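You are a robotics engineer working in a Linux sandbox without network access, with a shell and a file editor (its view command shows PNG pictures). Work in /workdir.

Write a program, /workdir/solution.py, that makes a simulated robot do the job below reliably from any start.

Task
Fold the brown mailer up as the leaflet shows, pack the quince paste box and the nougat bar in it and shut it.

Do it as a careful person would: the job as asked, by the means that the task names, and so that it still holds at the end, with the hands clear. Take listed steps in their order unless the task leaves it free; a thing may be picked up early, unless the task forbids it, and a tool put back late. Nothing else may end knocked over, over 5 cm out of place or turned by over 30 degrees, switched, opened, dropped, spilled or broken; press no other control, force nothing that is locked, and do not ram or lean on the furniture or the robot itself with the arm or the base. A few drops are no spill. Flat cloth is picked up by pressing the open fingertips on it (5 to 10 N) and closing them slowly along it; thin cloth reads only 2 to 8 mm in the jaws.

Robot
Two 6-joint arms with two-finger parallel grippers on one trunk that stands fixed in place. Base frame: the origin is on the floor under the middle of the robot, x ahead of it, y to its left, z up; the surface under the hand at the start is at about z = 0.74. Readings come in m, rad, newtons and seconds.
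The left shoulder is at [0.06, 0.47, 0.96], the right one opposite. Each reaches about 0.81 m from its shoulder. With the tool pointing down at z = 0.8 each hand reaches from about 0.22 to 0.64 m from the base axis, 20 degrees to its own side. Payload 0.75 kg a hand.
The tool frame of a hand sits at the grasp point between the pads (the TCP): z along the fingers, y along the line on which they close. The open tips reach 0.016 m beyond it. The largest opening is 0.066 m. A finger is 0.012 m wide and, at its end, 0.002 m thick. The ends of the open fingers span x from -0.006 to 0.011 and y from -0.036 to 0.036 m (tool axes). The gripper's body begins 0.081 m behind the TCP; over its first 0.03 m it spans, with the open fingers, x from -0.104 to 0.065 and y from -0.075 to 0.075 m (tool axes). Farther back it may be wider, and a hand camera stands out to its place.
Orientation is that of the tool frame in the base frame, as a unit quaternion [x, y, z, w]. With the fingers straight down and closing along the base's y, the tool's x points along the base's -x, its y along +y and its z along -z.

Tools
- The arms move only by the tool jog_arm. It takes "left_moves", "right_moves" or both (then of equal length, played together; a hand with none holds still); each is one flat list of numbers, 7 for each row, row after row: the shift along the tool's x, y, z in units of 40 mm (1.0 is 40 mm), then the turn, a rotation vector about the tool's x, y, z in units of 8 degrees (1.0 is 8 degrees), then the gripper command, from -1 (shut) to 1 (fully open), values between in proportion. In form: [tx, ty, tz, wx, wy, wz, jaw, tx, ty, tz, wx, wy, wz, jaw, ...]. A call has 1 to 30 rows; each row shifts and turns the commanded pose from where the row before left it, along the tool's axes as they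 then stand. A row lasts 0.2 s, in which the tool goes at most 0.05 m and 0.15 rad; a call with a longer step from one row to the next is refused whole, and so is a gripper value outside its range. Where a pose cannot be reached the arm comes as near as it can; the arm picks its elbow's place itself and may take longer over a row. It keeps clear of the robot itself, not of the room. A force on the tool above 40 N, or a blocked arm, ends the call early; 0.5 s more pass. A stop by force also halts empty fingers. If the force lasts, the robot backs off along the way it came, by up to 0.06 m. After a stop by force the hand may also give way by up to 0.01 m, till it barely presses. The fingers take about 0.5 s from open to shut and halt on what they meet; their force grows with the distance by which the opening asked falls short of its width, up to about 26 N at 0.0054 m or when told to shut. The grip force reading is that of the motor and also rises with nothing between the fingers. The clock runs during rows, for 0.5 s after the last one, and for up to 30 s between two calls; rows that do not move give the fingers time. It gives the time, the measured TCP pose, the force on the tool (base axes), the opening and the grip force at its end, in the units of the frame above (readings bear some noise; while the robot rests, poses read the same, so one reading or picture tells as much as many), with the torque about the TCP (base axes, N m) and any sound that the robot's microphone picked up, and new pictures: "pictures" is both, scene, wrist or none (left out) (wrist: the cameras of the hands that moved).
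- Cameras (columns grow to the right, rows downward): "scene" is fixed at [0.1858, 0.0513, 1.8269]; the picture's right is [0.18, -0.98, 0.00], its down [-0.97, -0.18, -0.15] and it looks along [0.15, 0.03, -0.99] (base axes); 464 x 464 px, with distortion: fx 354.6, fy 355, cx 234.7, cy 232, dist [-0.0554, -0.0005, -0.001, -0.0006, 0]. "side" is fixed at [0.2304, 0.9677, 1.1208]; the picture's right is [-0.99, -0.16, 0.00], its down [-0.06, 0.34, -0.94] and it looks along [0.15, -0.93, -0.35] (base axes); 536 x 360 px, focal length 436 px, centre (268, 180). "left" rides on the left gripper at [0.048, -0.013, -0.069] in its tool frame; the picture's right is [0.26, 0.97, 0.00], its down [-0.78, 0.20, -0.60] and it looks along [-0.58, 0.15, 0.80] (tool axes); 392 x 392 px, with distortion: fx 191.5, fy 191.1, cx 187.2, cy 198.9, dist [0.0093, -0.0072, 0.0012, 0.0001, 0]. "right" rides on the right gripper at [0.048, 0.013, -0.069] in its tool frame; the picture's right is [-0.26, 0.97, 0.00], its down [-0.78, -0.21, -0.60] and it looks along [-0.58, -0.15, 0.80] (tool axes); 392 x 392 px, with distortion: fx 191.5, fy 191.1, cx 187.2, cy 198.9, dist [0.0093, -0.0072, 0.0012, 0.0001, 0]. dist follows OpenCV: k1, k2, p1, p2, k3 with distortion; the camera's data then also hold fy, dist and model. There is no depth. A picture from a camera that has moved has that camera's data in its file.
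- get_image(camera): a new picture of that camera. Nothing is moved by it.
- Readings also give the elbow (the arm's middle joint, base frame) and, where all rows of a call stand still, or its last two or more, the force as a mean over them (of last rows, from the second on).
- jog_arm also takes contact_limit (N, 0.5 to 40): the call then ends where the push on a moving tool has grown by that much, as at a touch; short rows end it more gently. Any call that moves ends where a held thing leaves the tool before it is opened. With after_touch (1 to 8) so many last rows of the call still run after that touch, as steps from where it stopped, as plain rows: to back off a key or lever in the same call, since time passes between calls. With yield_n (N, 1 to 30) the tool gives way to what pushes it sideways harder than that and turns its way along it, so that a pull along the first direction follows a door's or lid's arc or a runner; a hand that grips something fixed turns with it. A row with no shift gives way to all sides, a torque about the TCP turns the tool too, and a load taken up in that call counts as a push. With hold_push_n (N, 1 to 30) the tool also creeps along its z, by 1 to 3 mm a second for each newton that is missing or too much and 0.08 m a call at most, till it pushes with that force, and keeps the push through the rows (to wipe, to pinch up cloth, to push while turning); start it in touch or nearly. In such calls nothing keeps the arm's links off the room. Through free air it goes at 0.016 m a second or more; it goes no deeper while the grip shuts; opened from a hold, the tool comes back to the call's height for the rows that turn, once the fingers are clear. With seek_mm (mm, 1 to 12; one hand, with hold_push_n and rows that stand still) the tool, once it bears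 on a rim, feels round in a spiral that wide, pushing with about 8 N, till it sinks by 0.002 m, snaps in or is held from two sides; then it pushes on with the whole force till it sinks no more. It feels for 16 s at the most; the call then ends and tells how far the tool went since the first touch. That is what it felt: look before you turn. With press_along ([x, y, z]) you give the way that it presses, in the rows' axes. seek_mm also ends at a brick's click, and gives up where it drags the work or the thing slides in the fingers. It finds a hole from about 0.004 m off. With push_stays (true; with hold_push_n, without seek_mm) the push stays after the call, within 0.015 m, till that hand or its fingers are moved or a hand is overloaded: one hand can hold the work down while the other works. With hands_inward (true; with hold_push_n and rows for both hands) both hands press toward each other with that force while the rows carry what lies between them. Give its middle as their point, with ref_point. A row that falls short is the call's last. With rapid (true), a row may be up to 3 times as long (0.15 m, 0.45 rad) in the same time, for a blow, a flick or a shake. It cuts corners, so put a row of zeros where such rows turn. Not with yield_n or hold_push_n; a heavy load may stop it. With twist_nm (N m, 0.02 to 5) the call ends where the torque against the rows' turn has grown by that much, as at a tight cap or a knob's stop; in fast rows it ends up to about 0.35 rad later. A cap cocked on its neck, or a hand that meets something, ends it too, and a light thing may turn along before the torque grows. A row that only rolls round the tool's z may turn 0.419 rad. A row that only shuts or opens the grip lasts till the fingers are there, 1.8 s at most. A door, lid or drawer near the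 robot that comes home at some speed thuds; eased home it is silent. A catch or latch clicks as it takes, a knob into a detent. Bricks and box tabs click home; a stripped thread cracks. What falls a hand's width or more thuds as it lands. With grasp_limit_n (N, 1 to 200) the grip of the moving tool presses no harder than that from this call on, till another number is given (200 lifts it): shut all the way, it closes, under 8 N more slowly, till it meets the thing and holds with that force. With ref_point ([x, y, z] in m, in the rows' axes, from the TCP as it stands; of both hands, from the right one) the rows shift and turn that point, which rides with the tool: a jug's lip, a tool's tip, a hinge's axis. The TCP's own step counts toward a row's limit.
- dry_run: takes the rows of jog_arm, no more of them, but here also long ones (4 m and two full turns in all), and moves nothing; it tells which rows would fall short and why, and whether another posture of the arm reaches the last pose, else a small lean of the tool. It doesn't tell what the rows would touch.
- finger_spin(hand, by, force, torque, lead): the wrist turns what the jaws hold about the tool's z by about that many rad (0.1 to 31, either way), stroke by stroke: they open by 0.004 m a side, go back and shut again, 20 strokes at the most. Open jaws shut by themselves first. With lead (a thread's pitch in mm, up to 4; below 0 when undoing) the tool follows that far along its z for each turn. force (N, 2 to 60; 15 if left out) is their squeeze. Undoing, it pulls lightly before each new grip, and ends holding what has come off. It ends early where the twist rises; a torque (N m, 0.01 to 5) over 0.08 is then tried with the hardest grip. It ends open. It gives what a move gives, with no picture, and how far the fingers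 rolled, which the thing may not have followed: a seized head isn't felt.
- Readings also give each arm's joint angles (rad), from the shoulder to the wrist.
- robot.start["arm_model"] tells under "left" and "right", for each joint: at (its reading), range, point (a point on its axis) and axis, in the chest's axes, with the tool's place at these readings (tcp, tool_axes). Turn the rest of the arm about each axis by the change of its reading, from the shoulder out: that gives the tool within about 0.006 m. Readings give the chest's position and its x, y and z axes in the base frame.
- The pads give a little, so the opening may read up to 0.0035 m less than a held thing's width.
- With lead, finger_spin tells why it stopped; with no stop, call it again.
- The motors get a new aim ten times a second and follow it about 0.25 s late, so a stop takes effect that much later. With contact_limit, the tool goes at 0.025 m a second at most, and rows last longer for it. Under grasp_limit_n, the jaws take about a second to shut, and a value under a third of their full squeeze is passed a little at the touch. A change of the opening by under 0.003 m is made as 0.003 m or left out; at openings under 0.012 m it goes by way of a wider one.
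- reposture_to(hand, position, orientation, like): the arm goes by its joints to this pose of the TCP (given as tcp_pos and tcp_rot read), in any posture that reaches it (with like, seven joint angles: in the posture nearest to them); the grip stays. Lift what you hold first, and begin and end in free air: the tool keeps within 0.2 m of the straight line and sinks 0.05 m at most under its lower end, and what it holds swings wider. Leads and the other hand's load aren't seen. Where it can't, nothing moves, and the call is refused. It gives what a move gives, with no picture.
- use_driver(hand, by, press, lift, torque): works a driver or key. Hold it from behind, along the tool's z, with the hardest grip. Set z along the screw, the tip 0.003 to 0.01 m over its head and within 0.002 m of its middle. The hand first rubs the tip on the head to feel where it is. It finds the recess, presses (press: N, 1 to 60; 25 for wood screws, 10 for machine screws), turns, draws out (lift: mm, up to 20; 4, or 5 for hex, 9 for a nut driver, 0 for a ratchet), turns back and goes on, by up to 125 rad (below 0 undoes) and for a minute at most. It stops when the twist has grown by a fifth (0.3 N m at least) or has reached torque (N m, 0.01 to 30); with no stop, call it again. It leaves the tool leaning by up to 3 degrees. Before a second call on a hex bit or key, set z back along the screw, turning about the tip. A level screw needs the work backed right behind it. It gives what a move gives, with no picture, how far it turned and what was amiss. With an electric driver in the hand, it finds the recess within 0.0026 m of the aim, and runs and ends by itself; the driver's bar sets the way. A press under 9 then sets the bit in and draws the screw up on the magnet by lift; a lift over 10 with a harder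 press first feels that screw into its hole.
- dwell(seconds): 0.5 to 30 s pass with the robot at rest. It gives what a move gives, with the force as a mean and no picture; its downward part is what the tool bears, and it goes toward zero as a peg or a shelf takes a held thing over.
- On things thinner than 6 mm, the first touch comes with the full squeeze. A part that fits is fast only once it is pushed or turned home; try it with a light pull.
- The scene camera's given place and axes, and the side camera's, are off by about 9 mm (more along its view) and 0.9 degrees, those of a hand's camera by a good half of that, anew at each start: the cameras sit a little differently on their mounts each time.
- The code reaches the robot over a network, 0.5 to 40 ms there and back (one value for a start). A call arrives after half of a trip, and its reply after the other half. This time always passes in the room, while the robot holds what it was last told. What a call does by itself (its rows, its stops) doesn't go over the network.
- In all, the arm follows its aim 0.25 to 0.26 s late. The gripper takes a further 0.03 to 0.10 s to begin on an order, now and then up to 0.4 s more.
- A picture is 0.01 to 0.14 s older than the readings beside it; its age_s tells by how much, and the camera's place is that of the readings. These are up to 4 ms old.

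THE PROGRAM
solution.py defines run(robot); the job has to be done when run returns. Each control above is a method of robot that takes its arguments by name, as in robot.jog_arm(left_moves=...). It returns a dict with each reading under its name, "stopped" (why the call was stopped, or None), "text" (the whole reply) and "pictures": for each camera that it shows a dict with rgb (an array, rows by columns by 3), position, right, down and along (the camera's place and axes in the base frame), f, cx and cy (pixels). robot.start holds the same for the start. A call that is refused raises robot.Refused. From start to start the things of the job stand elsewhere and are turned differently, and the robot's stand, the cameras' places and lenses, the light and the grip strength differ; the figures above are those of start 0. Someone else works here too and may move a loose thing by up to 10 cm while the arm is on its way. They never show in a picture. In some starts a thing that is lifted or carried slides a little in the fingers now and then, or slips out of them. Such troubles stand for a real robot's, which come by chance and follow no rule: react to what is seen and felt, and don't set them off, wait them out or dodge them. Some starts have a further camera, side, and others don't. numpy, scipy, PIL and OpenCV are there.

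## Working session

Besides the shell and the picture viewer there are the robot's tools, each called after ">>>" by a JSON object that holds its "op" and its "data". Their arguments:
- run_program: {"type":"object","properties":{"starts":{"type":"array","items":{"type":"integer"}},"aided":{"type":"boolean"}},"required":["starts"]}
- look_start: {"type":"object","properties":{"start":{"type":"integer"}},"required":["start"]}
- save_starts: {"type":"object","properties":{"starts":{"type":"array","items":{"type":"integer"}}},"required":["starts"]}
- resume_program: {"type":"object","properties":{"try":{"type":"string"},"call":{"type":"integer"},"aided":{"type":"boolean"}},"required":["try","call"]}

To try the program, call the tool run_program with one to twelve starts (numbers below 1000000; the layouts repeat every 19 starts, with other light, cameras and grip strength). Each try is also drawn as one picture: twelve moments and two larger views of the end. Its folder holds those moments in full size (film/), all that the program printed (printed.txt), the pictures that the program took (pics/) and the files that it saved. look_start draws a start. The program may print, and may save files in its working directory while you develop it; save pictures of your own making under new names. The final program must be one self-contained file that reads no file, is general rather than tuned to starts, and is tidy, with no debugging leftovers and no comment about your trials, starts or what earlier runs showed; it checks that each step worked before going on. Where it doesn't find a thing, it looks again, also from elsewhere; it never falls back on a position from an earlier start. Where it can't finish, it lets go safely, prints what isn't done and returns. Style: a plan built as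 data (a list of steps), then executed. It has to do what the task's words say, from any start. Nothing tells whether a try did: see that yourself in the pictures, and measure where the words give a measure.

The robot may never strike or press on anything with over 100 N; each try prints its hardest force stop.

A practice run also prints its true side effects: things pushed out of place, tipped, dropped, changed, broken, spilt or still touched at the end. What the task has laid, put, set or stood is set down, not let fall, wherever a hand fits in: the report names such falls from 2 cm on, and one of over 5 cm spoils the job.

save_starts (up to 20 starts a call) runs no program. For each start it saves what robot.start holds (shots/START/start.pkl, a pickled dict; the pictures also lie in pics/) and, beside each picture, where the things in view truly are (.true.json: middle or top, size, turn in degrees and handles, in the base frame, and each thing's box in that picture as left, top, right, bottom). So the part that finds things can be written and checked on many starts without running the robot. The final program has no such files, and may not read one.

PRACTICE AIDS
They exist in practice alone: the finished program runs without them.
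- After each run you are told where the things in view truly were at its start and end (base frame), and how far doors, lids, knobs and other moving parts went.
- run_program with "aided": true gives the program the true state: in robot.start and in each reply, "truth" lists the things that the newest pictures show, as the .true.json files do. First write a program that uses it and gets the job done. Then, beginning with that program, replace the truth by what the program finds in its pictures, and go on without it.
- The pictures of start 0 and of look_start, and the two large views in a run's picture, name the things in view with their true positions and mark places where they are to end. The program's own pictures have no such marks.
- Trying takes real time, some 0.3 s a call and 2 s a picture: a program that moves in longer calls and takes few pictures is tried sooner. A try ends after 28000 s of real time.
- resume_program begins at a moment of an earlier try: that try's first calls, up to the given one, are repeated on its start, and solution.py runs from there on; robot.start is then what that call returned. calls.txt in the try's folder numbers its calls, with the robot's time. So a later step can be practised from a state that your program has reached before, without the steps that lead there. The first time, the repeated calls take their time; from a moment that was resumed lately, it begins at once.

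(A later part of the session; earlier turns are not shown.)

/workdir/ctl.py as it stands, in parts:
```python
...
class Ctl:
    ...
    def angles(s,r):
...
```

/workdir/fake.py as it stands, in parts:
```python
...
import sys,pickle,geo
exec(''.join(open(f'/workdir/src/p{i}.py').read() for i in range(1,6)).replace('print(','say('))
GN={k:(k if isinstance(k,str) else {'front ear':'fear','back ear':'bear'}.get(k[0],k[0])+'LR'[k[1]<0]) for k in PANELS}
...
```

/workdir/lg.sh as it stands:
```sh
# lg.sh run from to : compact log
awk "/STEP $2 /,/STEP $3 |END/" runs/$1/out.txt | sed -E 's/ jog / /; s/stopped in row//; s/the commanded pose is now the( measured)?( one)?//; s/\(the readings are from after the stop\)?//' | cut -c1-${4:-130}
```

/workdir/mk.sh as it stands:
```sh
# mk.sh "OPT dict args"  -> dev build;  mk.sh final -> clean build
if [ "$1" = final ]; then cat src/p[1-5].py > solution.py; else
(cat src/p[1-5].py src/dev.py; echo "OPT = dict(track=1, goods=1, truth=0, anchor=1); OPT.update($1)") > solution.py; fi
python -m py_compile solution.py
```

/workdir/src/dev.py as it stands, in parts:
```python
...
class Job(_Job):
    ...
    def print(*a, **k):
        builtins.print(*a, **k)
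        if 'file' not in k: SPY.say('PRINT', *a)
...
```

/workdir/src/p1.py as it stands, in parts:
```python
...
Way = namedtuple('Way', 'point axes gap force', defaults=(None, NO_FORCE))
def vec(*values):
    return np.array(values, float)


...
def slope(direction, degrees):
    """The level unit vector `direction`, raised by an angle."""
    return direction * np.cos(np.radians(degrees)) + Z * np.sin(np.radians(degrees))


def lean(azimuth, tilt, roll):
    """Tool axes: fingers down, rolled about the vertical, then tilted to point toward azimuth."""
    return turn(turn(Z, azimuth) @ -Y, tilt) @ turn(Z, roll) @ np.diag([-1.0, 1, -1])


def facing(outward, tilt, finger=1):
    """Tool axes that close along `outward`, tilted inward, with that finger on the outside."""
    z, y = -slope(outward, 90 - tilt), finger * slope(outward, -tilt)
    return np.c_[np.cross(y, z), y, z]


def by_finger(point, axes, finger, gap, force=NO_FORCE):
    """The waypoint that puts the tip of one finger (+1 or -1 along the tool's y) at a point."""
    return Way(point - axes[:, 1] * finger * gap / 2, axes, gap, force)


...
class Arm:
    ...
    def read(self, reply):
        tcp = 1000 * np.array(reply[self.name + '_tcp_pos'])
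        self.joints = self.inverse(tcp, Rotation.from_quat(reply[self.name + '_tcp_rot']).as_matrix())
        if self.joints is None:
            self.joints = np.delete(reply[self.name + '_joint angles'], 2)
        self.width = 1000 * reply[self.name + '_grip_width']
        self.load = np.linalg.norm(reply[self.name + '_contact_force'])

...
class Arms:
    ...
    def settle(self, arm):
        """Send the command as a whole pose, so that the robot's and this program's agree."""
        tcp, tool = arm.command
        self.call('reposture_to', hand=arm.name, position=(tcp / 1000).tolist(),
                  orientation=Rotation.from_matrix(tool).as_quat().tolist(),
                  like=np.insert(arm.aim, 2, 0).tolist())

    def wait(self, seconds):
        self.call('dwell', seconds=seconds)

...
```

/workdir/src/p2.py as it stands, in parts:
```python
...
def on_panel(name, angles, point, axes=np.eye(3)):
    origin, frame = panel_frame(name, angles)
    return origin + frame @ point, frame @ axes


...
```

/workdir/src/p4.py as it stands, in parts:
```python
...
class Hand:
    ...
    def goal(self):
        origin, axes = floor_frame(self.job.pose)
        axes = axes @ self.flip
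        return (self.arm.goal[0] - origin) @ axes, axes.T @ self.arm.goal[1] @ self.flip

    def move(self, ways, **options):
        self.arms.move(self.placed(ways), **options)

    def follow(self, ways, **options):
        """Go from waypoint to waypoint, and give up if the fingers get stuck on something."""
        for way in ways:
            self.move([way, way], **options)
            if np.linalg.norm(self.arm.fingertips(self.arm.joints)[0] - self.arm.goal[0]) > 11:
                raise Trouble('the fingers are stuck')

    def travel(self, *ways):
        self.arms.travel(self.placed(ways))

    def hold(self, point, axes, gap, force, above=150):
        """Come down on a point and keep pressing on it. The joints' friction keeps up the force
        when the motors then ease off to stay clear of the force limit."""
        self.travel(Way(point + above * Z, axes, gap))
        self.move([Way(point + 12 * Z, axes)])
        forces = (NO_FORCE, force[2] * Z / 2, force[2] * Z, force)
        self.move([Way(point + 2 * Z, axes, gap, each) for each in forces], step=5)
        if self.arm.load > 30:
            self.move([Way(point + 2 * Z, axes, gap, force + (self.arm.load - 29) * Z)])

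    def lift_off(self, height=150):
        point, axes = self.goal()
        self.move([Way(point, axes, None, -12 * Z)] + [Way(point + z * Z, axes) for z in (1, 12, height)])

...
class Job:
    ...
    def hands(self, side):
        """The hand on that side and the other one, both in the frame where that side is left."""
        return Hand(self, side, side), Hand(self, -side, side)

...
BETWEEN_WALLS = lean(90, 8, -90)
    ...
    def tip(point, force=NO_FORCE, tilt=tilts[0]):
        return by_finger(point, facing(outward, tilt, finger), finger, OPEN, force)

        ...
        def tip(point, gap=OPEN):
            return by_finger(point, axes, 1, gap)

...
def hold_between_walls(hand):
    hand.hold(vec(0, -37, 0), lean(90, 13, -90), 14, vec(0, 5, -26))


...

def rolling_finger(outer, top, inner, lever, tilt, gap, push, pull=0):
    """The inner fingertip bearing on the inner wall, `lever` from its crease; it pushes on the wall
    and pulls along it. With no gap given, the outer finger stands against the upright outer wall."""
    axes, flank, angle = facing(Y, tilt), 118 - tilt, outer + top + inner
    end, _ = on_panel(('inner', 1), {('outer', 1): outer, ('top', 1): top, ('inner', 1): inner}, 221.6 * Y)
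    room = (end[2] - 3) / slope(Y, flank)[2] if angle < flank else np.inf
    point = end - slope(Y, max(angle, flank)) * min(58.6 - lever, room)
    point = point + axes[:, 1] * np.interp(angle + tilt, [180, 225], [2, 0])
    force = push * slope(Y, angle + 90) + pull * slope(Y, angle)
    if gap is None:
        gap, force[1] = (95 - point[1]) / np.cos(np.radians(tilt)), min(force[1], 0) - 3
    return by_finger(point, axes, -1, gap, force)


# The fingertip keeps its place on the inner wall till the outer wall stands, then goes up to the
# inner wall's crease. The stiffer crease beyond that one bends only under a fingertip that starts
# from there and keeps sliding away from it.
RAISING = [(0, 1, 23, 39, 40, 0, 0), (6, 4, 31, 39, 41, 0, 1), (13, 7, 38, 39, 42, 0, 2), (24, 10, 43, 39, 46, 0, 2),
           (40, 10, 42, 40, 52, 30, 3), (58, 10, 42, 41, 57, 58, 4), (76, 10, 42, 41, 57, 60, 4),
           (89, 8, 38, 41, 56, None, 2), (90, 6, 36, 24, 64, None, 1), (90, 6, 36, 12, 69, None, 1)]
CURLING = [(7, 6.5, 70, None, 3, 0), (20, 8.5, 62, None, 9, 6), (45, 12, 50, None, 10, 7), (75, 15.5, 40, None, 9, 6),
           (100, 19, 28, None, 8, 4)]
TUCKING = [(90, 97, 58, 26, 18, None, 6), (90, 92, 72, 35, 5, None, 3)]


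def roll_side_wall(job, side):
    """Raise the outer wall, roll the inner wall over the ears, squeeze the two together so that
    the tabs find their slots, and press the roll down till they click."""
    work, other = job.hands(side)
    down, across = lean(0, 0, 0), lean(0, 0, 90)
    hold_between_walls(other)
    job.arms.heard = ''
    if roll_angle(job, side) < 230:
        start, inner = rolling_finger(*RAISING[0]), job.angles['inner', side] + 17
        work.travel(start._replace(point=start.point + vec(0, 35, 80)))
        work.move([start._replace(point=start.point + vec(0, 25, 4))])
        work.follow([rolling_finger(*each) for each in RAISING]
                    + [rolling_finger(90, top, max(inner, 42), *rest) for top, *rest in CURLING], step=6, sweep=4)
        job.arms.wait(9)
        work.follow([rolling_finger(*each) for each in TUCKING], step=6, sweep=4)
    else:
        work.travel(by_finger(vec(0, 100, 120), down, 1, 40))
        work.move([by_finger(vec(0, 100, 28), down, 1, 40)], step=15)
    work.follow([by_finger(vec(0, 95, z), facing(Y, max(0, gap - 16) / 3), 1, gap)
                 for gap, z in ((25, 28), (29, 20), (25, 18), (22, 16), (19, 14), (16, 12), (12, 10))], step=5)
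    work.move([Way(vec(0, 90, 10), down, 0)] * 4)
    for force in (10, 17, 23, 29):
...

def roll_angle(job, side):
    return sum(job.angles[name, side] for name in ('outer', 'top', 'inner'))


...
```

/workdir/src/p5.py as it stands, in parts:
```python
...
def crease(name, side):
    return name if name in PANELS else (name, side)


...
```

```bash
cd /workdir && sh lg.sh 051_start14 8 10 150 | grep -v " rep " | grep -vE "w14 (dP[^|]*)?\| $|R\[[0-9]+,-(19|21)" | grep -E "[toi][LR]=|HEARD|STOP|STEP|TRUE|F[23]. w8" | sed -E 's/dP\[[^]]*\]//' | head -74 | cut -c1-110
```

```text
STEP 8 roll a side wall in call 334 t=696
TRUE [380.  14.   3.] F=85 B=90 L=-49 feL=85 beL=87 feR=86 beR=86 wR=9
  361 753s L[2,190,5] e[2.2,32.5,-50.5] F4 w66 STOP  3 (right hand): the force on the tool passed its limit at
TRUE [384.  14.   3.] F=85 B=89 L=-49 feL=85 beL=87 feR=86 beR=86 wR=9
  381 796s L[1,157,61] e[1.1,0.1,5.0] F7 w66 | tL=7 iL=56
  382 798s L[1,197,45] e[0.8,-0.2,0.6] F7 w66 | tL=0 iL=26
TRUE [384.  15.   3.] F=85 B=89 L=-49 feL=85 beL=87 iL=26 feR=86 beR=86 wR=9
  400 831s L[1,204,28] e[1.5,-1.4,1.6] F4 w0 | oL=5 tL=3 iL=32
  401 833s L[1,189,48] e[0.6,-1.2,1.3] F4 w0 | oL=11 tL=7 iL=41
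  402 834s L[1,166,70] e[0.6,-2.1,2.6] F5 w0 | oL=22 tL=10 iL=48
  403 836s L[-1,155,74] e[-0.5,-1.6,0.2] F2 w30 | oL=39
  404 837s L[-1,131,75] e[-1.3,-2.1,0.1] F7 w58 | oL=57
  405 839s L[-1,101,75] e[-1.4,-1.5,-1.2] F7 w61 | oL=75 feL=87
  406 841s L[-2,80,78] e[-1.5,-0.6,-0.9] F9 w51 | beL=90 oL=90 tL=6 iL=39 feL=90
  407 842s L[1,86,72] e[0.6,-0.5,0.4] F4 w40 | beL=99 iL=37 feL=94
  410 845s L[1,89,66] e[0.7,-0.6,0.1] F11 w24 | beL=103 tL=17 iL=46 feL=96
  411 847s L[0,85,61] e[0.1,-0.7,0.4] F6 w29 | tL=37 iL=52
  412 848s L[0,83,50] e[-0.4,-0.4,-0.4] F3 w29 | beL=92 tL=72 feL=90
  413 850s L[-2,85,39] e[-2.1,0.3,-4.7] F6 w23 | beL=89 tL=95 iL=56
  415 861s L[-2,84,37] e[-2.1,-0.5,-0.3] F2 w24 STOP  3 (left hand): the held thing left the tool;   | 
  416 862s L[-1,85,36] e[-1.5,0.1,-1.5] F10 w22 R[1,-38,4] e[1.2,-1.3,2.0] F29 w14 | tL=98 iL=60
  417 863s L[-1,84,33] e[-1.3,-1.0,3.0] F17 w20 | iL=63
  418 864s L[-1,83,27] e[-1.2,0.1,-1.3] F8 w26 | iL=60
  420 866s L[-1,82,19] e[-1.4,-0.7,0.1] F5 w25 | iL=63
  422 868s L[-1,82,19] e[-1.3,-3.7,4.6] F13 w24 | iL=65
  423 869s L[-1,82,19] e[-1.3,-4.6,6.7] F14 w23 | tL=92 iL=72
  424 870s L[-1,85,18] e[-1.1,-3.5,8.2] F22 w16 | tL=73 iL=98
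  425 872s L[-1,89,18] e[-0.5,-0.9,7.6] F11 w8 | tL=69 iL=111
  426 872s L[0,89,17] e[-0.4,-0.7,8.0] F28 w8 | tL=77 iL=104
  427 873s L[0,89,17] e[-0.4,-0.7,7.6] F32 w8 HEARD click, click | tL=80 iL=100
  435 889s L[0,87,67] e[-0.3,-1.0,1.2] F12 w60  | tL=90 iL=90
TRUE [385.  17.   3.] F=88 B=89 L=-49 feL=90 beL=90 oL=90 tL=90 iL=89 feR=86 beR=86 wR=9
STEP 9 roll a side wall in call 443 t=900
TRUE [374.  14.   2.] F=88 B=89 L=-49 feL=90 beL=90 oL=90 tL=90 iL=89 feR=85 beR=86 wR=9
  463 942s R[1,-155,61] e[0.7,2.0,5.6] F6 w66 | tR=8 iR=58
TRUE [375.  13.   3.] F=88 B=89 L=-49 feL=90 beL=90 oL=90 tL=90 iL=89 feR=85 beR=86 wR=9 iR=27
  482 978s R[1,-204,29] e[1.3,0.6,2.5] F3 w0 | oR=5 tR=3 iR=34
  483 980s R[1,-189,50] e[1.4,0.9,3.4] F4 w0 | oR=10 tR=7 iR=43
  484 982s R[2,-167,71] e[1.6,1.2,3.3] F5 w0 | oR=22 tR=10 iR=50
  485 983s R[-1,-156,73] e[-1.4,0.1,-0.6] F2 w30 | oR=37
  486 985s R[-2,-132,73] e[-2.4,1.1,-1.3] F6 w58 | oR=56
  487 987s R[-2,-101,73] e[-1.8,1.4,-2.7] F7 w61  | beR=88 oR=74 feR=88
  488 988s R[-1,-81,78] e[-1.3,-0.4,-1.3] F9 w51  | beR=90 oR=90 tR=6 iR=39 feR=90
  489 990s R[1,-87,72] e[1.0,-0.0,0.4] F3 w40 | iR=37
  490 991s R[1,-91,69] e[0.7,-0.4,1.1] F5 w26 | tR=4
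  492 993s R[0,-89,67] e[0.2,0.0,1.4] F10 w24 | tR=12 iR=44
  493 995s R[-2,-83,61] e[-2.4,2.8,1.1] F3 w39 | tR=22 iR=55
  494 996s R[-2,-83,52] e[-1.6,0.1,1.9] F5 w30 | tR=46 iR=71
  495 998s R[-2,-86,39] e[-2.4,-1.1,-4.2] F3 w24 STOP  4 (right hand): the held thing left the tool;  | oR=88 
  497 1008s dwe | tR=53
  498 1010s R[-3,-85,36] e[-2.6,-0.7,-1.0] F3 w22 STOP  2 (right hand): the held thing left the tool;  | tR=55
  499 1011s L[-1,35,5] e[-1.0,-2.3,3.0] F22 w14 R[-2,-84,35] e[-2.5,0.2,-2.0] F10 w22 | oR=90
  500 1012s R[-1,-85,30] e[-0.9,0.4,-0.4] F13 w19 | tR=53 iR=111
  501 1013s R[-2,-83,27] e[-1.6,-0.1,-1.9] F8 w25 | tR=50 iR=108
  502 1015s R[-2,-80,19] e[-2.0,0.3,-1.7] F4 w30 | oR=88
  503 1016s R[-1,-83,16] e[-1.5,-0.4,-2.8] F8 w26 | iR=112
  504 1017s R[-2,-84,14] e[-2.0,0.1,-2.0] F9 w22 | iR=115
  505 1018s R[-2,-86,12] e[-1.8,-0.2,-2.4] F8 w19 | iR=119
  506 1019s R[-2,-87,10] e[-2.4,0.3,-2.3] F9 w16 | iR=122
  507 1020s R[-2,-89,7] e[-1.9,0.4,-2.6] F3 w11 STOP  2 (right hand): the held thing left the tool;   | oR=90 
  509 1023s R[-2,-90,8] e[-2.0,0.1,-1.5] F9 w8  | tR=58
  511 1025s R[-2,-90,9] e[-1.6,-0.1,-0.4] F20 w8  | 
  512 1026s R[-2,-90,8] e[-1.5,-0.2,-0.5] F20 w8  | 
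  513 1026s R[-1,-90,8] e[-1.4,-0.3,-0.5] F30 w8  | iR=120
  514 1027s R[-2,-90,8] e[-1.8,0.0,-0.7] F2 w8  | tR=60
  515 1030s R[0,-88,118] e[-0.2,0.7,-1.9] F3 w33  | beR=86 tR=34 iR=72 feR=86
  516 1032s L[1,39,148] e[0.5,1.6,-4.0] F4 w14 | oR=51
  520 1040s R[0,-88,74] e[-0.3,-0.2,-0.7] F4 w60 | iR=78
  521 1042s R[-1,-88,67] e[-0.6,-0.4,0.9] F10 w60 | oR=48 tR=36 iR=85
  522 1044s R[0,-86,151] e[0.1,1.7,1.1] F5 w60  | tR=33 iR=72
TRUE [375.  11.   2.] F=88 B=89 L=-49 feL=90 beL=90 oL=90 tL=90 iL=89 feR=85 beR=86 wR=9 oR=48 tR=33 iR=72
  543 1082s R[-2,-102,73] e[-1.8,-0.3,-2.7] F7 w61 | oR=63
  544 1084s R[-1,-80,77] e[-1.0,1.1,-1.9] F8 w51 | beR=90 oR=90 feR=90
  548 1088s R[-2,-88,55] e[-1.5,0.5,-2.5] F4 w27 | tR=43 iR=75
```

```bash
cd /workdir && awk '$1>=543' runs/051_start14/out.txt | grep -v " rep " | grep -vE "w14 (dP[^|]*)?\| $|L\[[0-9]+,(19|21)" | grep -E "[toi][LR]=|HEARD|STOP|STEP|F[23]. w8|PRINT" | grep -v TRUE | sed -E 's/dP\[[^]]*\]//; s/ jog//' | head -64 | cut -c1-90
```

```text
STEP 8 roll a side wall in call 334 t=696
PRINT raise a side wall: stopped in row 3 (right hand): the force on the tool passed its l
STEP 9 roll a side wall in call 443 t=900
  543 1082s R[-2,-102,73] e[-1.8,-0.3,-2.7] F7 w61 | oR=63
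  544 1084s R[-1,-80,77] e[-1.0,1.1,-1.9] F8 w51 | beR=90 oR=90 feR=90
  548 1088s R[-2,-88,55] e[-1.5,0.5,-2.5] F4 w27 | tR=43 iR=75
  549 1090s R[-2,-88,50] e[-1.9,-0.8,-2.4] F5 w24 | oR=88 tR=52 iR=101
  550 1092s R[-2,-86,50] e[-2.3,1.6,4.1] F8 w20 | tR=64
  551 1094s R[-2,-87,50] e[-1.7,4.5,7.8] F18 w15 | tR=72
  553 1105s R[-1,-83,37] e[-1.3,1.4,0.2] F9 w22 | tR=56 iR=99
  554 1106s R[0,-83,32] e[0.4,1.8,2.0] F11 w19 | oR=90 tR=59 iR=105
  555 1107s R[0,-82,30] e[0.1,1.0,1.3] F8 w25 | oR=88 tR=56 iR=101
  557 1110s R[0,-82,19] e[0.4,0.5,0.6] F8 w26 | iR=105
  558 1111s R[0,-83,18] e[0.4,0.7,1.4] F8 w20 | tR=59 iR=109
  560 1113s R[0,-86,13] e[0.1,0.5,1.1] F8 w14 | tR=61 iR=114
  562 1116s R[0,-89,10] e[-0.4,1.4,-0.4] F12 w8 | oR=90 tR=64 iR=116
  565 1119s R[0,-89,10] e[0.0,1.1,0.9] F22 w8 | 
  566 1120s R[0,-89,10] e[0.0,1.0,0.9] F29 w8 | 
  568 1123s R[0,-89,123] e[-0.1,0.1,2.5] F4 w33 | beR=86 tR=42 iR=72 feR=86
  569 1126s L[0,38,156] e[0.3,1.2,3.6] F3 w14 | oR=52
  574 1135s R[0,-89,66] e[-0.2,-0.7,0.4] F10 w60 | iR=80
  575 1137s R[0,-87,153] e[-0.3,0.8,2.6] F4 w60 | iR=72
  596 1176s R[-2,-102,73] e[-1.9,0.5,-3.3] F6 w61  | oR=64
  597 1177s R[-1,-81,76] e[-1.4,-0.1,-2.9] F10 w52  | beR=90 oR=90 feR=90
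  601 1182s R[-2,-89,55] e[-2.0,-0.8,-2.7] F4 w26  | tR=52
  602 1183s R[-2,-88,51] e[-2.1,-1.0,-1.7] F5 w26  | tR=60
  603 1184s R[-2,-88,49] e[-1.7,-0.1,3.1] F7 w20  | tR=76 iR=95
  606 1198s R[0,-84,36] e[-0.1,0.4,-1.5] F10 w22 | tR=59 iR=98
  607 1199s R[1,-84,31] e[0.9,0.6,1.3] F13 w19 | tR=62 iR=102
  608 1200s R[0,-82,29] e[0.5,0.0,0.2] F9 w25 | oR=88 tR=59 iR=99
  610 1202s R[0,-83,18] e[-0.3,-0.5,-1.0] F8 w26 | iR=103
  611 1204s R[0,-84,16] e[0.1,-0.5,-0.5] F9 w20 | tR=62 iR=106
  613 1205s R[1,-88,12] e[0.5,-0.6,0.3] F8 w14 | tR=64 iR=111
  615 1208s R[-1,-90,9] e[-0.5,0.2,-1.1] F10 w8  | tR=67 iR=113
  617 1210s R[0,-90,9] e[-0.1,-0.1,-0.0] F20 w8  | 
  618 1210s R[0,-90,9] e[-0.1,-0.2,0.1] F24 w8  | 
  619 1212s R[0,-90,9] e[-0.0,-0.3,0.1] F23 w8  | 
  621 1215s R[0,-89,123] e[0.2,0.1,2.6] F3 w33  | beR=86 tR=44 iR=72 feR=86
  622 1217s L[0,37,152] e[0.4,0.1,0.1] F3 w14 | oR=52
  627 1227s R[-1,-88,67] e[-0.6,-0.1,0.6] F9 w60 | tR=40 iR=80
  628 1228s R[-1,-88,153] e[-0.5,0.4,2.7] F3 w60  | iR=72
  649 1267s R[-1,-102,73] e[-1.4,0.4,-3.0] F7 w61 | oR=63
  650 1269s R[0,-80,77] e[-0.3,0.8,-1.8] F6 w51 | beR=90 oR=90 feR=90
  654 1273s R[-4,-89,53] e[-3.6,-0.2,-4.4] F3 w29 | oR=88 tR=49
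  655 1275s R[-3,-88,50] e[-3.3,-1.3,-2.6] F3 w24 | tR=60 iR=89
  656 1277s R[-3,-86,49] e[-3.2,1.3,3.5] F8 w20 | tR=73 iR=96
  657 1279s R[-2,-87,50] e[-2.4,4.4,7.3] F20 w16 | tR=75
  659 1290s R[-1,-83,37] e[-1.3,1.2,-0.8] F9 w22 | tR=59
  660 1292s R[0,-84,32] e[-0.0,1.3,1.8] F11 w19 | oR=90 tR=62 iR=102
  661 1293s R[0,-82,30] e[0.2,0.6,0.9] F8 w25 | oR=88 tR=58 iR=99
  663 1295s R[0,-82,18] e[-0.3,0.3,-0.5] F8 w25 | iR=103
  664 1296s R[0,-84,16] e[0.2,0.5,-0.3] F7 w22 | tR=62
  665 1298s R[0,-84,14] e[0.3,1.5,0.2] F6 w20 | iR=107
  666 1299s R[0,-85,13] e[-0.1,1.7,1.4] F6 w16 | iR=109
  667 1301s R[0,-88,11] e[-0.0,0.8,0.6] F4 w12 | tR=65 iR=112
  671 1305s R[0,-89,11] e[0.2,0.8,1.8] F24 w8 | 
  672 1306s R[0,-89,11] e[0.3,0.7,1.8] F30 w8 | 
  674 1310s R[-1,-89,121] e[-0.5,0.2,1.4] F4 w33 | beR=86 tR=44 iR=72 feR=86
  675 1312s L[2,36,153] e[1.9,-1.5,1.2] F3 w14 | oR=52
  680 1321s R[0,-89,67] e[0.1,-0.6,0.8] F6 w60 | tR=41 iR=79
  681 1322s R[-1,-87,153] e[-0.6,1.2,2.6] F4 w60 | iR=72
PRINT Stopped: 4 attempts to roll a side wall in have failed. Not done: roll a side wall i
```

```bash
cd /workdir && awk '$1>=353 && $1<=364' runs/051_start14/out.txt | grep -E "^ +[0-9]" | cut -c1-140; awk '$1>=372 && $1<=382' runs/051_start14/out.txt | grep -E "^ +[0-9]" | cut -c1-140; grep -hoE "R\[[^]]*\] e\[[^]]*\] F[0-9]+ w14" runs/05[01]_start14/out.txt | grep -E ",[345]\] e" | awk '{print $3}' | tr '\n' ' '
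```

```text
  353 738s jog R[6,-59,156] e[6.0,-22.1,6.4] F9 w14 | 
  354 739s jog R[0,-38,149] e[0.2,-1.4,-1.2] F9 w14 | 
  355 740s jog R[-1,-39,11] e[-0.7,-2.2,-0.6] F3 w14 | 
  356 742s jog R[0,-39,4] e[-0.1,-1.9,2.0] F33 w14 | 
  357 743s jog R[0,-39,4] e[-0.2,-1.8,2.0] F30 w14 | 
  358 747s jog L[1,199,152] e[0.9,-0.1,-0.6] F4 w66 | 
  359 749s jog L[-1,196,16] e[-0.8,-0.5,1.2] F2 w66 | 
  360 752s jog L[1,192,4] e[1.3,4.3,2.7] F32 w66 | 
  361 753s jog L[2,190,5] e[2.2,32.5,-50.5] F4 w66 STOP stopped in row 3 (right hand): the force on the tool passed its limit at 40 N (the r
  362 756s jog L[2,199,123] e[-1.4,1.9,-1.8] F5 w66 | 
  363 757s jog L[2,200,189] e[-0.9,2.5,-1.3] F3 w66 | 
  364 760s jog R[0,-66,118] e[-0.3,-1.0,-3.3] F4 w28 dP[4, 0, 0] | 
  373 777s jog R[6,-59,156] e[5.9,-22.2,6.5] F9 w14 | 
  374 778s jog R[-1,-39,149] e[-1.3,-1.6,-1.2] F9 w14 | 
  375 780s jog R[0,-39,12] e[0.2,-1.7,-0.3] F3 w14 | 
  376 781s jog R[0,-39,4] e[0.3,-1.9,2.2] F30 w14 | 
  377 782s jog R[0,-39,4] e[0.3,-1.9,2.2] F30 w14 | 
  378 786s jog L[1,199,152] e[1.0,0.1,-0.5] F3 w66 | 
  379 788s jog L[-1,196,15] e[-1.0,-0.7,0.1] F3 w66 | 
  380 792s jog L[1,193,4] e[0.8,5.0,2.8] F29 w66 | 
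  381 796s jog L[1,157,61] e[1.1,0.1,5.0] F7 w66 | tL=7 iL=56
  382 798s jog L[1,197,45] e[0.8,-0.2,0.6] F7 w66 | tL=0 iL=26
F31 F32 F32 F30 F34 F31 F25 F38 F30 F29 F34 F31 F33 F30 F29 F33 F30 F30 F30 F31 F33 F29 
```

```bash
cd /workdir && python - <<'EOF'
p=open('src/p4.py').read()
p=p.replace("""        if self.arm.load > 30:
            self.move([Way(point + 2 * Z, axes, gap, force + (self.arm.load - 29) * Z)])
""","""        if self.arm.load > 27:
            self.move([Way(point + 2 * Z, axes, gap, force + (self.arm.load - 26) * Z)])
""")
p=p.replace("self.arm.goal[0]) > 11:","self.arm.goal[0]) > 14:")
a=p.index('# The fingertip keeps its place'); b=p.index('def roll_side_wall')
p=p[:a]+'''# The fingertip keeps its place on the inner wall till the outer wall stands, then goes up to the
# inner wall's crease. The stiffer crease beyond that one bends only under a finger that starts
# from there and keeps sliding away from it; in the end the pad presses on the fold itself.
CURLING = [(0, 1, 23, 39, 40, 0, 0), (6, 4, 31, 39, 41, 0, 1), (13, 7, 38, 39, 42, 0, 2), (24, 10, 43, 39, 46, 0, 2),
           (40, 10, 42, 40, 52, 30, 3), (58, 10, 42, 41, 57, 58, 4), (76, 10, 42, 41, 57, 60, 4),
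           (89, 8, 38, 41, 56, None, 2), (90, 6, 36, 24, 64, None, 1), (90, 6, 36, 12, 69, None, 1),
           (90, 7, 42, 6.5, 70, None, 3), (90, 20, 42, 8.5, 64, None, 9, 6), (90, 45, 44, 11.5, 60, None, 11, 7),
           (90, 70, 50, 14, 58, None, 14, 8), (90, 88, 35, 17, 57, None, 17, 10), (90, 100, 24, 20, 56, None, 19, 12)]
TUCKING = [(90, 100, 40, 23, 40, None, 8, 3), (90, 97, 58, 27, 18, None, 6), (90, 92, 72, 35, 5, None, 3)]


'''+p[b:]
p=p.replace("start, inner = rolling_finger(*RAISING[0]), job.angles['inner', side] + 17","start = rolling_finger(*CURLING[0])")
p=p.replace("""        work.follow([rolling_finger(*each) for each in RAISING]
                    + [rolling_finger(90, top, max(inner, 42), *rest) for top, *rest in CURLING], step=6, sweep=4)
""","""        work.follow([rolling_finger(*each) for each in CURLING], step=6, sweep=4)
""")
open('src/p4.py','w').write(p)
exec(''.join(open(f'/workdir/src/p{i}.py').read() for i in range(1,6)))
for e in CURLING[7:]+TUCKING:
    w=rolling_finger(*e);print(e[:5],np.round(w.point-w.axes[:,1]*w.gap/2,1),np.round(w.point+w.axes[:,1]*w.gap/2,1),round(w.gap),np.round(w.force))
EOF
python fake.py 330 0 3 4,-2 v | grep roll | cut -c1-200; grep -n "call" runs/051_start14/out.txt | head; sh mk.sh "track=0,goods=0,truth=1,resume=('051_start14',9)"
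```

```text
(89, 8, 38, 41, 56) [  0.   66.3 100.1] [ 0.  95.  57.5] 51 [ 0. -4. -1.]
(90, 6, 36, 24, 64) [ 0. 78. 89.] [ 0.  95.  54.2] 39 [ 0. -4. -1.]
(90, 6, 36, 12, 69) [ 0.  85.8 80.3] [ 0.  95.  56.4] 26 [ 0. -4. -1.]
(90, 7, 42, 6.5, 70) [ 0.  88.6 76.1] [ 0.  95.  58.4] 19 [ 0. -5. -2.]
(90, 20, 42, 8.5, 64) [ 0.  84.1 75.9] [ 0.  95.  53.6] 25 [  0. -13.  -5.]
(90, 45, 44, 11.5, 60) [ 0.  76.7 71.1] [ 0.  95.  39.5] 37 [  0. -10. -11.]
(90, 70, 50, 14, 58) [ 0.  73.7 61.2] [ 0.  95.  27.1] 40 [  0.  -3. -16.]
(90, 88, 35, 17, 57) [ 0.  71.1 56.7] [ 0. 95. 20.] 44 [  0.  -3. -20.]
(90, 100, 24, 20, 56) [ 0.  68.9 53.4] [ 0.  95.  14.6] 47 [  0.  -3. -22.]
(90, 100, 40, 23, 40) [ 0.  70.4 46.6] [ 0. 95. 26.] 32 [ 0. -3. -7.]
(90, 97, 58, 27, 18) [ 0.  73.5 39.8] [ 0.  95.  32.8] 23 [ 0. -3. -3.]
(90, 92, 72, 35, 5) [ 0.  75.1 31. ] [ 0.  95.  29.3] 20 [ 0. -3. -1.]
roll a side wall in              t=605 reach 519 margin 24 hands(7,'rail|cam',0.61)
roll a side wall in              t=728 reach 518 margin 25 hands(7,'cam|rail',0.62)
1:STEP 8 roll a side wall in call 334 t=696
2:NEED set the walls upright call 334
19:NEED raise a side wall call 352
106:STEP 9 roll a side wall in call 443 t=900
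107:NEED slide the mailer into place call 443
117:NEED raise a side wall call 454
```

>>> {"op": "resume_program", "data": {"try": "051_start14", "call": 443, "aided": true}}

```text
start 14: the program ran to its end; ended at 1359 s after 266 calls; force stops 1, the hardest at 40 N; side effects: none; picture: runs/052_start14/film.png
truly, at the start (base frame, m): brown mailer middle [0.298, -0.08, 0.741], turned -90.0 degrees; quince paste box middle [0.308, -0.459, 0.749], turned 47.0 degrees; brown mailer inside top [0.302, -0.08, 0.743], turned -90.0 degrees; nougat bar middle [0.355, 0.318, 0.749], turned 179.0 degrees; brown mailer left back ear middle [0.385, 0.035, 0.741], turned to 0.0 degrees (shut 90.0, open 0.0); brown mailer left outer wall middle [0.298, 0.045, 0.741], turned to -0.0 degrees (shut 90.0, open 0.0); brown mailer left wall top middle [0.298, 0.08, 0.741], turned to 0.0 degrees (shut 90.0, open 0.0); brown mailer left inner wall middle [0.298, 0.114, 0.741], turned to 0.0 degrees (shut 90.0, open 0.0); brown mailer back wall middle [0.386, -0.08, 0.741], turned to -0.0 degrees (shut 90.0, open 0.0); brown mailer left lid wing middle [0.473, 0.025, 0.741], turned to 0.0 degrees (shut 90.0, open 0.0); brown mailer left front ear middle [0.211, 0.035, 0.741], turned to -0.0 degrees (shut 90.0, open 0.0); brown mailer lid middle [0.472, -0.08, 0.741], turned to -0.0 degrees (shut 90.0, open 0.0); brown mailer front wall middle [0.21, -0.08, 0.741], turned to 0.0 degrees (shut 90.0, open 0.0); brown mailer right back ear middle [0.385, -0.195, 0.741], turned to 0.0 degrees (shut 90.0, open 0.0); brown mailer tuck flap middle [0.555, -0.08, 0.741], turned to -0.0 degrees (shut 90.0, open 0.0); brown mailer right outer wall middle [0.298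, -0.205, 0.741], turned to -0.0 degrees (shut 90.0, open 0.0)
truly, at the end (base frame, m): brown mailer middle [0.379, 0.0, 0.741], turned -87.0 degrees; quince paste box middle [0.308, -0.459, 0.749], turned 47.0 degrees; brown mailer inside top [0.383, 0.001, 0.743], turned -87.0 degrees; nougat bar middle [0.355, 0.318, 0.749], turned 179.0 degrees; brown mailer right lid wing middle [0.482, -0.099, 0.843], turned to 9.6 degrees (shut 90.0, open 0.0); brown mailer left lid wing middle [0.472, 0.111, 0.84], turned to 0.2 degrees (shut 90.0, open 0.0); brown mailer right wall top middle [0.387, -0.131, 0.795], turned to 39.5 degrees (shut 90.0, open 0.0); brown mailer right inner wall middle [0.385, -0.101, 0.802], turned to 80.4 degrees (shut 90.0, open 0.0); brown mailer left wall top middle [0.374, 0.09, 0.805], turned to 89.9 degrees (shut 90.0, open 0.0); brown mailer right outer wall middle [0.385, -0.112, 0.767], turned to 52.1 degrees (shut 90.0, open 0.0); brown mailer right back ear middle [0.416, -0.089, 0.772], turned to 86.3 degrees (shut 90.0, open 0.0); brown mailer left back ear middle [0.405, 0.092, 0.772], turned to 89.5 degrees (shut 90.0, open 0.0); brown mailer left outer wall middle [0.373, 0.094, 0.773], turned to 89.6 degrees (shut 90.0, open 0.0); brown mailer left inner wall middle [0.374, 0.087, 0.774], turned to 89.4 degrees (shut 90.0, open 0.0); brown mailer right front ear middle [0.352, -0.093, 0.772], turned to 86.2 degrees (shut 90.0, open 0.0); brown mailer left front ear middle [0.342, 0.088, 0.772], turned to 89.5 degrees (shut 90.0, open 0.0)
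truly, parts that move: brown mailer left back ear turns from 90 (shut) to 0 (open) degrees: 0 at the start, 0 to 102.7 on the way, 89.5 at the end; brown mailer left outer wall turns from 90 (shut) to 0 (open) degrees: -0 at the start, -0.1 to 90.8 on the way, 89.6 at the end; brown mailer left wall top turns from 90 (shut) to 0 (open) degrees: 0 at the start, 0 to 98 on the way, 89.9 at the end; brown mailer left inner wall turns from 90 (shut) to 0 (open) degrees: 0 at the start, 0 to 111.1 on the way, 89.4 at the end; brown mailer back wall turns from 90 (shut) to 0 (open) degrees: -0 at the start, -0 to 90.5 on the way, 89.4 at the end; brown mailer left lid wing turns from 90 (shut) to 0 (open) degrees: 0 at the start, 0 to 0.3 on the way, 0.2 at the end; brown mailer left front ear turns from 90 (shut) to 0 (open) degrees: -0 at the start, -0 to 95.7 on the way, 89.5 at the end; brown mailer lid turns from 90 (shut) to 0 (open) degrees: -0 at the start, -50.1 to -0 on the way, -49.2 at the end
Stopped: 4 attempts to roll a side wall in have failed. Not done: roll a side wall in; fold a wing in; fold a wing in; pack the quince paste box; pack the nougat bar; fold the tuck flap; shut the lid
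```

```bash
cd /workdir && grep -E "^ +[0-9]" runs/052_start14/out.txt | awk '$1>=485 && $1<=562' | grep -v " rep " | grep -vE "L\[[0-9]+,(19|21)" | sed -E 's/dP\[[^]]*\]//; s/ jog//' | awk '($1<=503)||($1>=544)' | cut -c1-100
```

```text
  485 984s R[-1,-157,74] e[-1.0,-0.3,-0.4] F3 w30 | oR=36
  486 985s R[-2,-130,74] e[-1.6,2.9,-0.2] F5 w58 | oR=56
  487 987s R[-2,-101,74] e[-1.5,1.1,-1.7] F8 w61 | beR=88 oR=73 feR=88
  488 989s R[-1,-80,78] e[-1.5,0.4,-1.1] F8 w51 | beR=90 oR=90 tR=6 iR=39 feR=90
  489 990s R[1,-86,73] e[0.7,0.5,1.2] F4 w40 | iR=36
  490 991s R[1,-90,70] e[0.9,0.3,1.4] F4 w26 | tR=4
  491 992s R[1,-91,69] e[1.4,0.3,1.6] F5 w19 | 
  492 993s R[-1,-89,67] e[-0.8,0.6,1.9] F10 w26 | tR=11 iR=42
  493 994s R[-2,-85,58] e[-2.2,1.1,2.4] F8 w38 | iR=69
  494 996s R[-4,-86,37] e[-4.3,-2.0,-6.7] F13 w42 | oR=86 iR=122
  495 996s R[-4,-84,34] e[-4.2,-1.2,-4.0] F17 w43 | iR=124
  496 998s R[-5,-83,28] e[-5.1,-0.6,-5.8] F18 w49 | 
  497 1007s dwe | 
  498 1009s R[-5,-83,31] e[-5.2,-0.4,-4.9] F4 w31 STOP stopped in row 5 (right hand): the held thing
  499 1010s L[-2,35,5] e[-1.9,-2.1,2.9] F24 w14 R[-5,-83,32] e[-5.4,-0.5,-4.4] F6 w31 | 
  500 1012s R[-4,-83,31] e[-4.3,0.7,-5.8] F3 w23 STOP stopped in row 7 (right hand): the held thing 
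  501 1014s L[-2,35,5] e[-1.6,-2.2,2.9] F27 w14 R[-3,-84,32] e[-3.3,0.6,-4.3] F3 w23 | 
  502 1015s R[-2,-84,30] e[-1.9,0.6,-0.0] F3 w20 STOP stopped in row 3 (right hand): the held thing 
  503 1016s L[-1,35,5] e[-1.1,-2.4,2.7] F26 w14 R[-1,-84,29] e[-1.4,1.0,-1.1] F11 w20  | 
  544 1084s R[0,-165,70] e[0.4,2.8,2.6] F4 w0 | 
  545 1085s R[-1,-154,75] e[-1.5,2.8,1.1] F3 w30 | 
  546 1087s R[-2,-130,74] e[-2.3,3.2,-0.4] F6 w58 | 
  547 1089s R[-1,-102,74] e[-1.3,0.3,-2.5] F7 w61 | oR=64
  548 1090s R[-1,-81,77] e[-0.7,-0.0,-1.6] F10 w51 | beR=90 oR=90 feR=90
  549 1092s R[-1,-86,71] e[-0.6,0.1,-0.2] F3 w40 | 
  550 1093s R[-1,-91,68] e[-0.6,-0.3,0.1] F4 w26 | 
  551 1094s R[-4,-92,64] e[-3.6,-0.4,-3.0] F3 w19 | 
  552 1095s R[-3,-89,61] e[-2.7,0.3,-3.8] F12 w25 | 
  553 1096s R[-4,-86,50] e[-4.1,0.1,-5.6] F7 w36 | 
  554 1098s R[-6,-86,36] e[-5.8,-1.3,-7.7] F17 w42 | oR=85 tR=43 iR=94
  555 1099s R[-6,-83,31] e[-5.6,-0.2,-7.1] F22 w46 | 
  556 1100s R[-6,-82,27] e[-6.2,0.2,-7.0] F22 w49 | iR=96
  557 1110s dwe | tR=45 iR=93
  558 1112s R[-6,-84,32] e[-5.9,-1.0,-4.7] F7 w32 STOP stopped in row 5 (right hand): the held thing
  559 1113s L[0,36,5] e[0.5,-1.2,3.0] F21 w14 R[-5,-83,32] e[-5.0,-0.7,-4.2] F6 w31 | 
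  560 1115s R[-3,-84,29] e[-3.1,0.1,-7.1] F2 w22 STOP stopped in row 7 (right hand): the held thing 
  561 1117s L[0,36,5] e[0.4,-1.3,3.1] F24 w14 R[-3,-84,30] e[-3.0,-0.2,-6.8] F6 w22 | 
  562 1118s R[-2,-85,28] e[-2.1,0.1,-2.6] F11 w20 | iR=120
```

```bash
cd /workdir && python - <<'EOF'
p=open('src/p4.py').read()
a=p.index('def rolling_finger'); b=p.index('def roll_angle')
p=p[:a]+'''def on_inner_wall(outer, top, inner, lever):
    return on_panel(('inner', 1), {('outer', 1): outer, ('top', 1): top, ('inner', 1): inner}, (163 + lever) * Y)


def raising_finger(outer, top, inner, lever, tilt, gap, push):
    """The inner fingertip under the inner wall, `lever` from its crease. While the wall is low, it
    is the finger's flank that bears on the wall's edge."""
    axes, flank, angle = facing(Y, tilt), 118 - tilt, outer + top + inner
    end, frame = on_inner_wall(outer, top, inner, 58.6)
    room = (end[2] - 3) / slope(Y, flank)[2] if angle < flank else np.inf
    point = end - slope(Y, max(angle, flank)) * min(58.6 - lever, room)
    return by_finger(point + axes[:, 1] * np.interp(angle + tilt, [180, 225], [2, 0]), axes, -1, gap, push * frame[:, 2])


def curling_finger(top, inner, lever, gap, push, pull=0):
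    """The outer fingertip against the upright outer wall, the inner one on the inner wall, where
    it pushes on the wall and pulls along it."""
    point, frame = on_inner_wall(90, top, inner, lever)
    force = frame @ vec(0, pull, push)
    force[1] = min(force[1], 0) - 3
    return by_finger(point, facing(Y, np.degrees(np.arccos(min((95 - point[1]) / gap, 1)))), -1, gap, force)


# The crease at the top of the outer wall is stiffer than that of the inner wall. It bends only
# under a fingertip that starts close to it and keeps sliding away from it.
RAISING = [(0, 1, 23, 39, 40, 0, 0), (6, 4, 31, 39, 41, 0, 1), (13, 7, 38, 39, 42, 0, 2), (24, 10, 43, 39, 46, 0, 2),
           (40, 10, 42, 40, 52, 30, 3), (58, 10, 42, 41, 57, 58, 4), (76, 10, 42, 41, 57, 60, 4)]
CLOSING_IN = [(8, 38, 41, 51, 2), (6, 36, 24, 38, 1), (6, 36, 11, 22, 1)]
CURLING = [(7, 42, 5.5, 22, 3), (20, 42, 7, 22, 9, 6), (45, 44, 9.5, 22, 10, 7), (70, 46, 12.5, 22, 9, 6),
           (100, 46, 17, 22, 8, 4)]
CURLING_AGAIN = [(30, 75, 4, 18, 2), (38, 85, 4, 14, 8, 6), (55, 85, 6, 14, 12, 10), (70, 85, 9, 14, 12, 10),
                 (88, 80, 12, 14, 12, 10)]
TUCKING = [(97, 58, 26, 22, 6), (92, 72, 35, 22, 3)]
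SQUEEZING = [(25, 28), (29, 20), (25, 18), (22, 16), (19, 14), (16, 12), (12, 10)]


def roll_side_wall(job, side):
    """Raise the outer wall, roll the inner wall over the ears, squeeze the two together so that
    the tabs find their slots, and press the roll down till they click."""
    work, other = job.hands(side)
    down, across = lean(0, 0, 0), lean(0, 0, 90)
    hold_between_walls(other)
    job.arms.heard = ''
    if roll_angle(job, side) < 230:
        start, creased = raising_finger(*RAISING[0]), job.angles['inner', side] > 52
        work.travel(start._replace(point=start.point + vec(0, 35, 80)))
        work.move([start._replace(point=start.point + vec(0, 25, 4))])
        work.follow([raising_finger(*each) for each in RAISING], step=6, sweep=4)
        work.follow([curling_finger(*each) for each in CLOSING_IN + (CURLING_AGAIN if creased else CURLING)],
                    step=6, sweep=4)
        job.arms.wait(10)
        work.follow([curling_finger(*each) for each in TUCKING], step=6, sweep=4)
    else:
        work.travel(by_finger(vec(0, 100, 120), down, 1, 40))
        work.move([by_finger(vec(0, 100, 28), down, 1, 40)], step=15)
    work.follow([by_finger(vec(0, 95, z), facing(Y, max(0, gap - 16) / 3), 1, gap) for gap, z in SQUEEZING], step=5)
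    work.move([Way(vec(0, 90, 10), down, 0)] * 4)
    for force in (10, 17, 23, 29):
        if 'click' not in job.arms.heard and work.arm.load < 31:
            work.move([Way(vec(0, 90, 9), down, 0, -force * Z)] * 2)
    work.move([Way(vec(0, 90, 9), down, 0)] * 2)
    work.move([Way(vec(0, 89, 11), down, 33)] * 3 + [Way(vec(0, 89, 120), down)], step=15)
    other.lift_off()
    other.travel(Way(vec(0, -200, 200), BETWEEN_WALLS))
    work.travel(Way(vec(0, 88, 120), across, 60))
    job.arms.settle(work.arm)
    work.move([Way(vec(0, 88, 75), across)], step=15)
    work.move([Way(vec(0, 88, 66), across, 60, -force * Z) for force in (0, 8, 16, 24, 24, 24, 10, 0)], step=4)
    work.move([Way(vec(0, 88, 150), across)])
    if 'click' in job.arms.heard:
        job.latched.add(side)


'''+p[b:]
open('src/p4.py','w').write(p)
exec(''.join(open(f'/workdir/src/p{i}.py').read() for i in range(1,6)))
for e in CLOSING_IN+CURLING+CURLING_AGAIN+TUCKING:
    w=curling_finger(*e);print(e[:4],np.round(w.point-w.axes[:,1]*w.gap/2,1)[1:],np.round(w.point+w.axes[:,1]*w.gap/2,1)[1:],round(np.degrees(np.arccos(-w.axes[2,2]))),np.round(w.force)[1:])
EOF
python fake.py 330 0 3 4,-2 v | grep roll | cut -c1-200;  sh mk.sh "track=0,goods=0,truth=1,resume=('051_start14',9)"
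```

```text
(8, 38, 41, 51) [ 63.7 100.9] [95.  60.6] 52 [-4. -1.]
(6, 36, 24, 38) [77.4 90.2] [95.  56.5] 62 [-4. -1.]
(6, 36, 11, 22) [86.1 80.5] [95.  60.4] 66 [-4. -1.]
(7, 42, 5.5, 22) [89.1 76.1] [95.  54.9] 74 [-5. -2.]
(20, 42, 7, 22) [85.3 75.6] [95.  55.9] 64 [-13.  -5.]
(45, 44, 9.5, 22) [78.7 71. ] [95.  56.2] 42 [-10. -10.]
(70, 46, 12.5, 22) [74.7 62.7] [95.  54.2] 23 [ -4. -11.]
(100, 46, 17, 22) [75.6 50. ] [95.  39.8] 28 [-3. -8.]
(30, 75, 4, 18) [85.4 70.9] [95.  55.7] 58 [-3. -2.]
(38, 85, 4, 14) [84.7 69. ] [95.  59.6] 43 [ -4. -10.]
(55, 85, 6, 14) [82.4 64.8] [95.  58.6] 26 [ -3. -15.]
(70, 85, 9, 14) [81.5 59.3] [95.  55.8] 15 [ -3. -14.]
(88, 80, 12, 14) [82.2 53.3] [95.  47.5] 24 [ -3. -12.]
(97, 58, 26, 22) [73.9 40.7] [95.  34.5] 16 [-3. -3.]
(92, 72, 35, 22) [75.1 31. ] [95.  21.6] 25 [-3. -1.]
roll a side wall in              t=606 reach 519 margin 24 hands(7,'rail|cam',0.62)
roll a side wall in              t=729 reach 518 margin 25 hands(7,'cam|rail',0.62)
```

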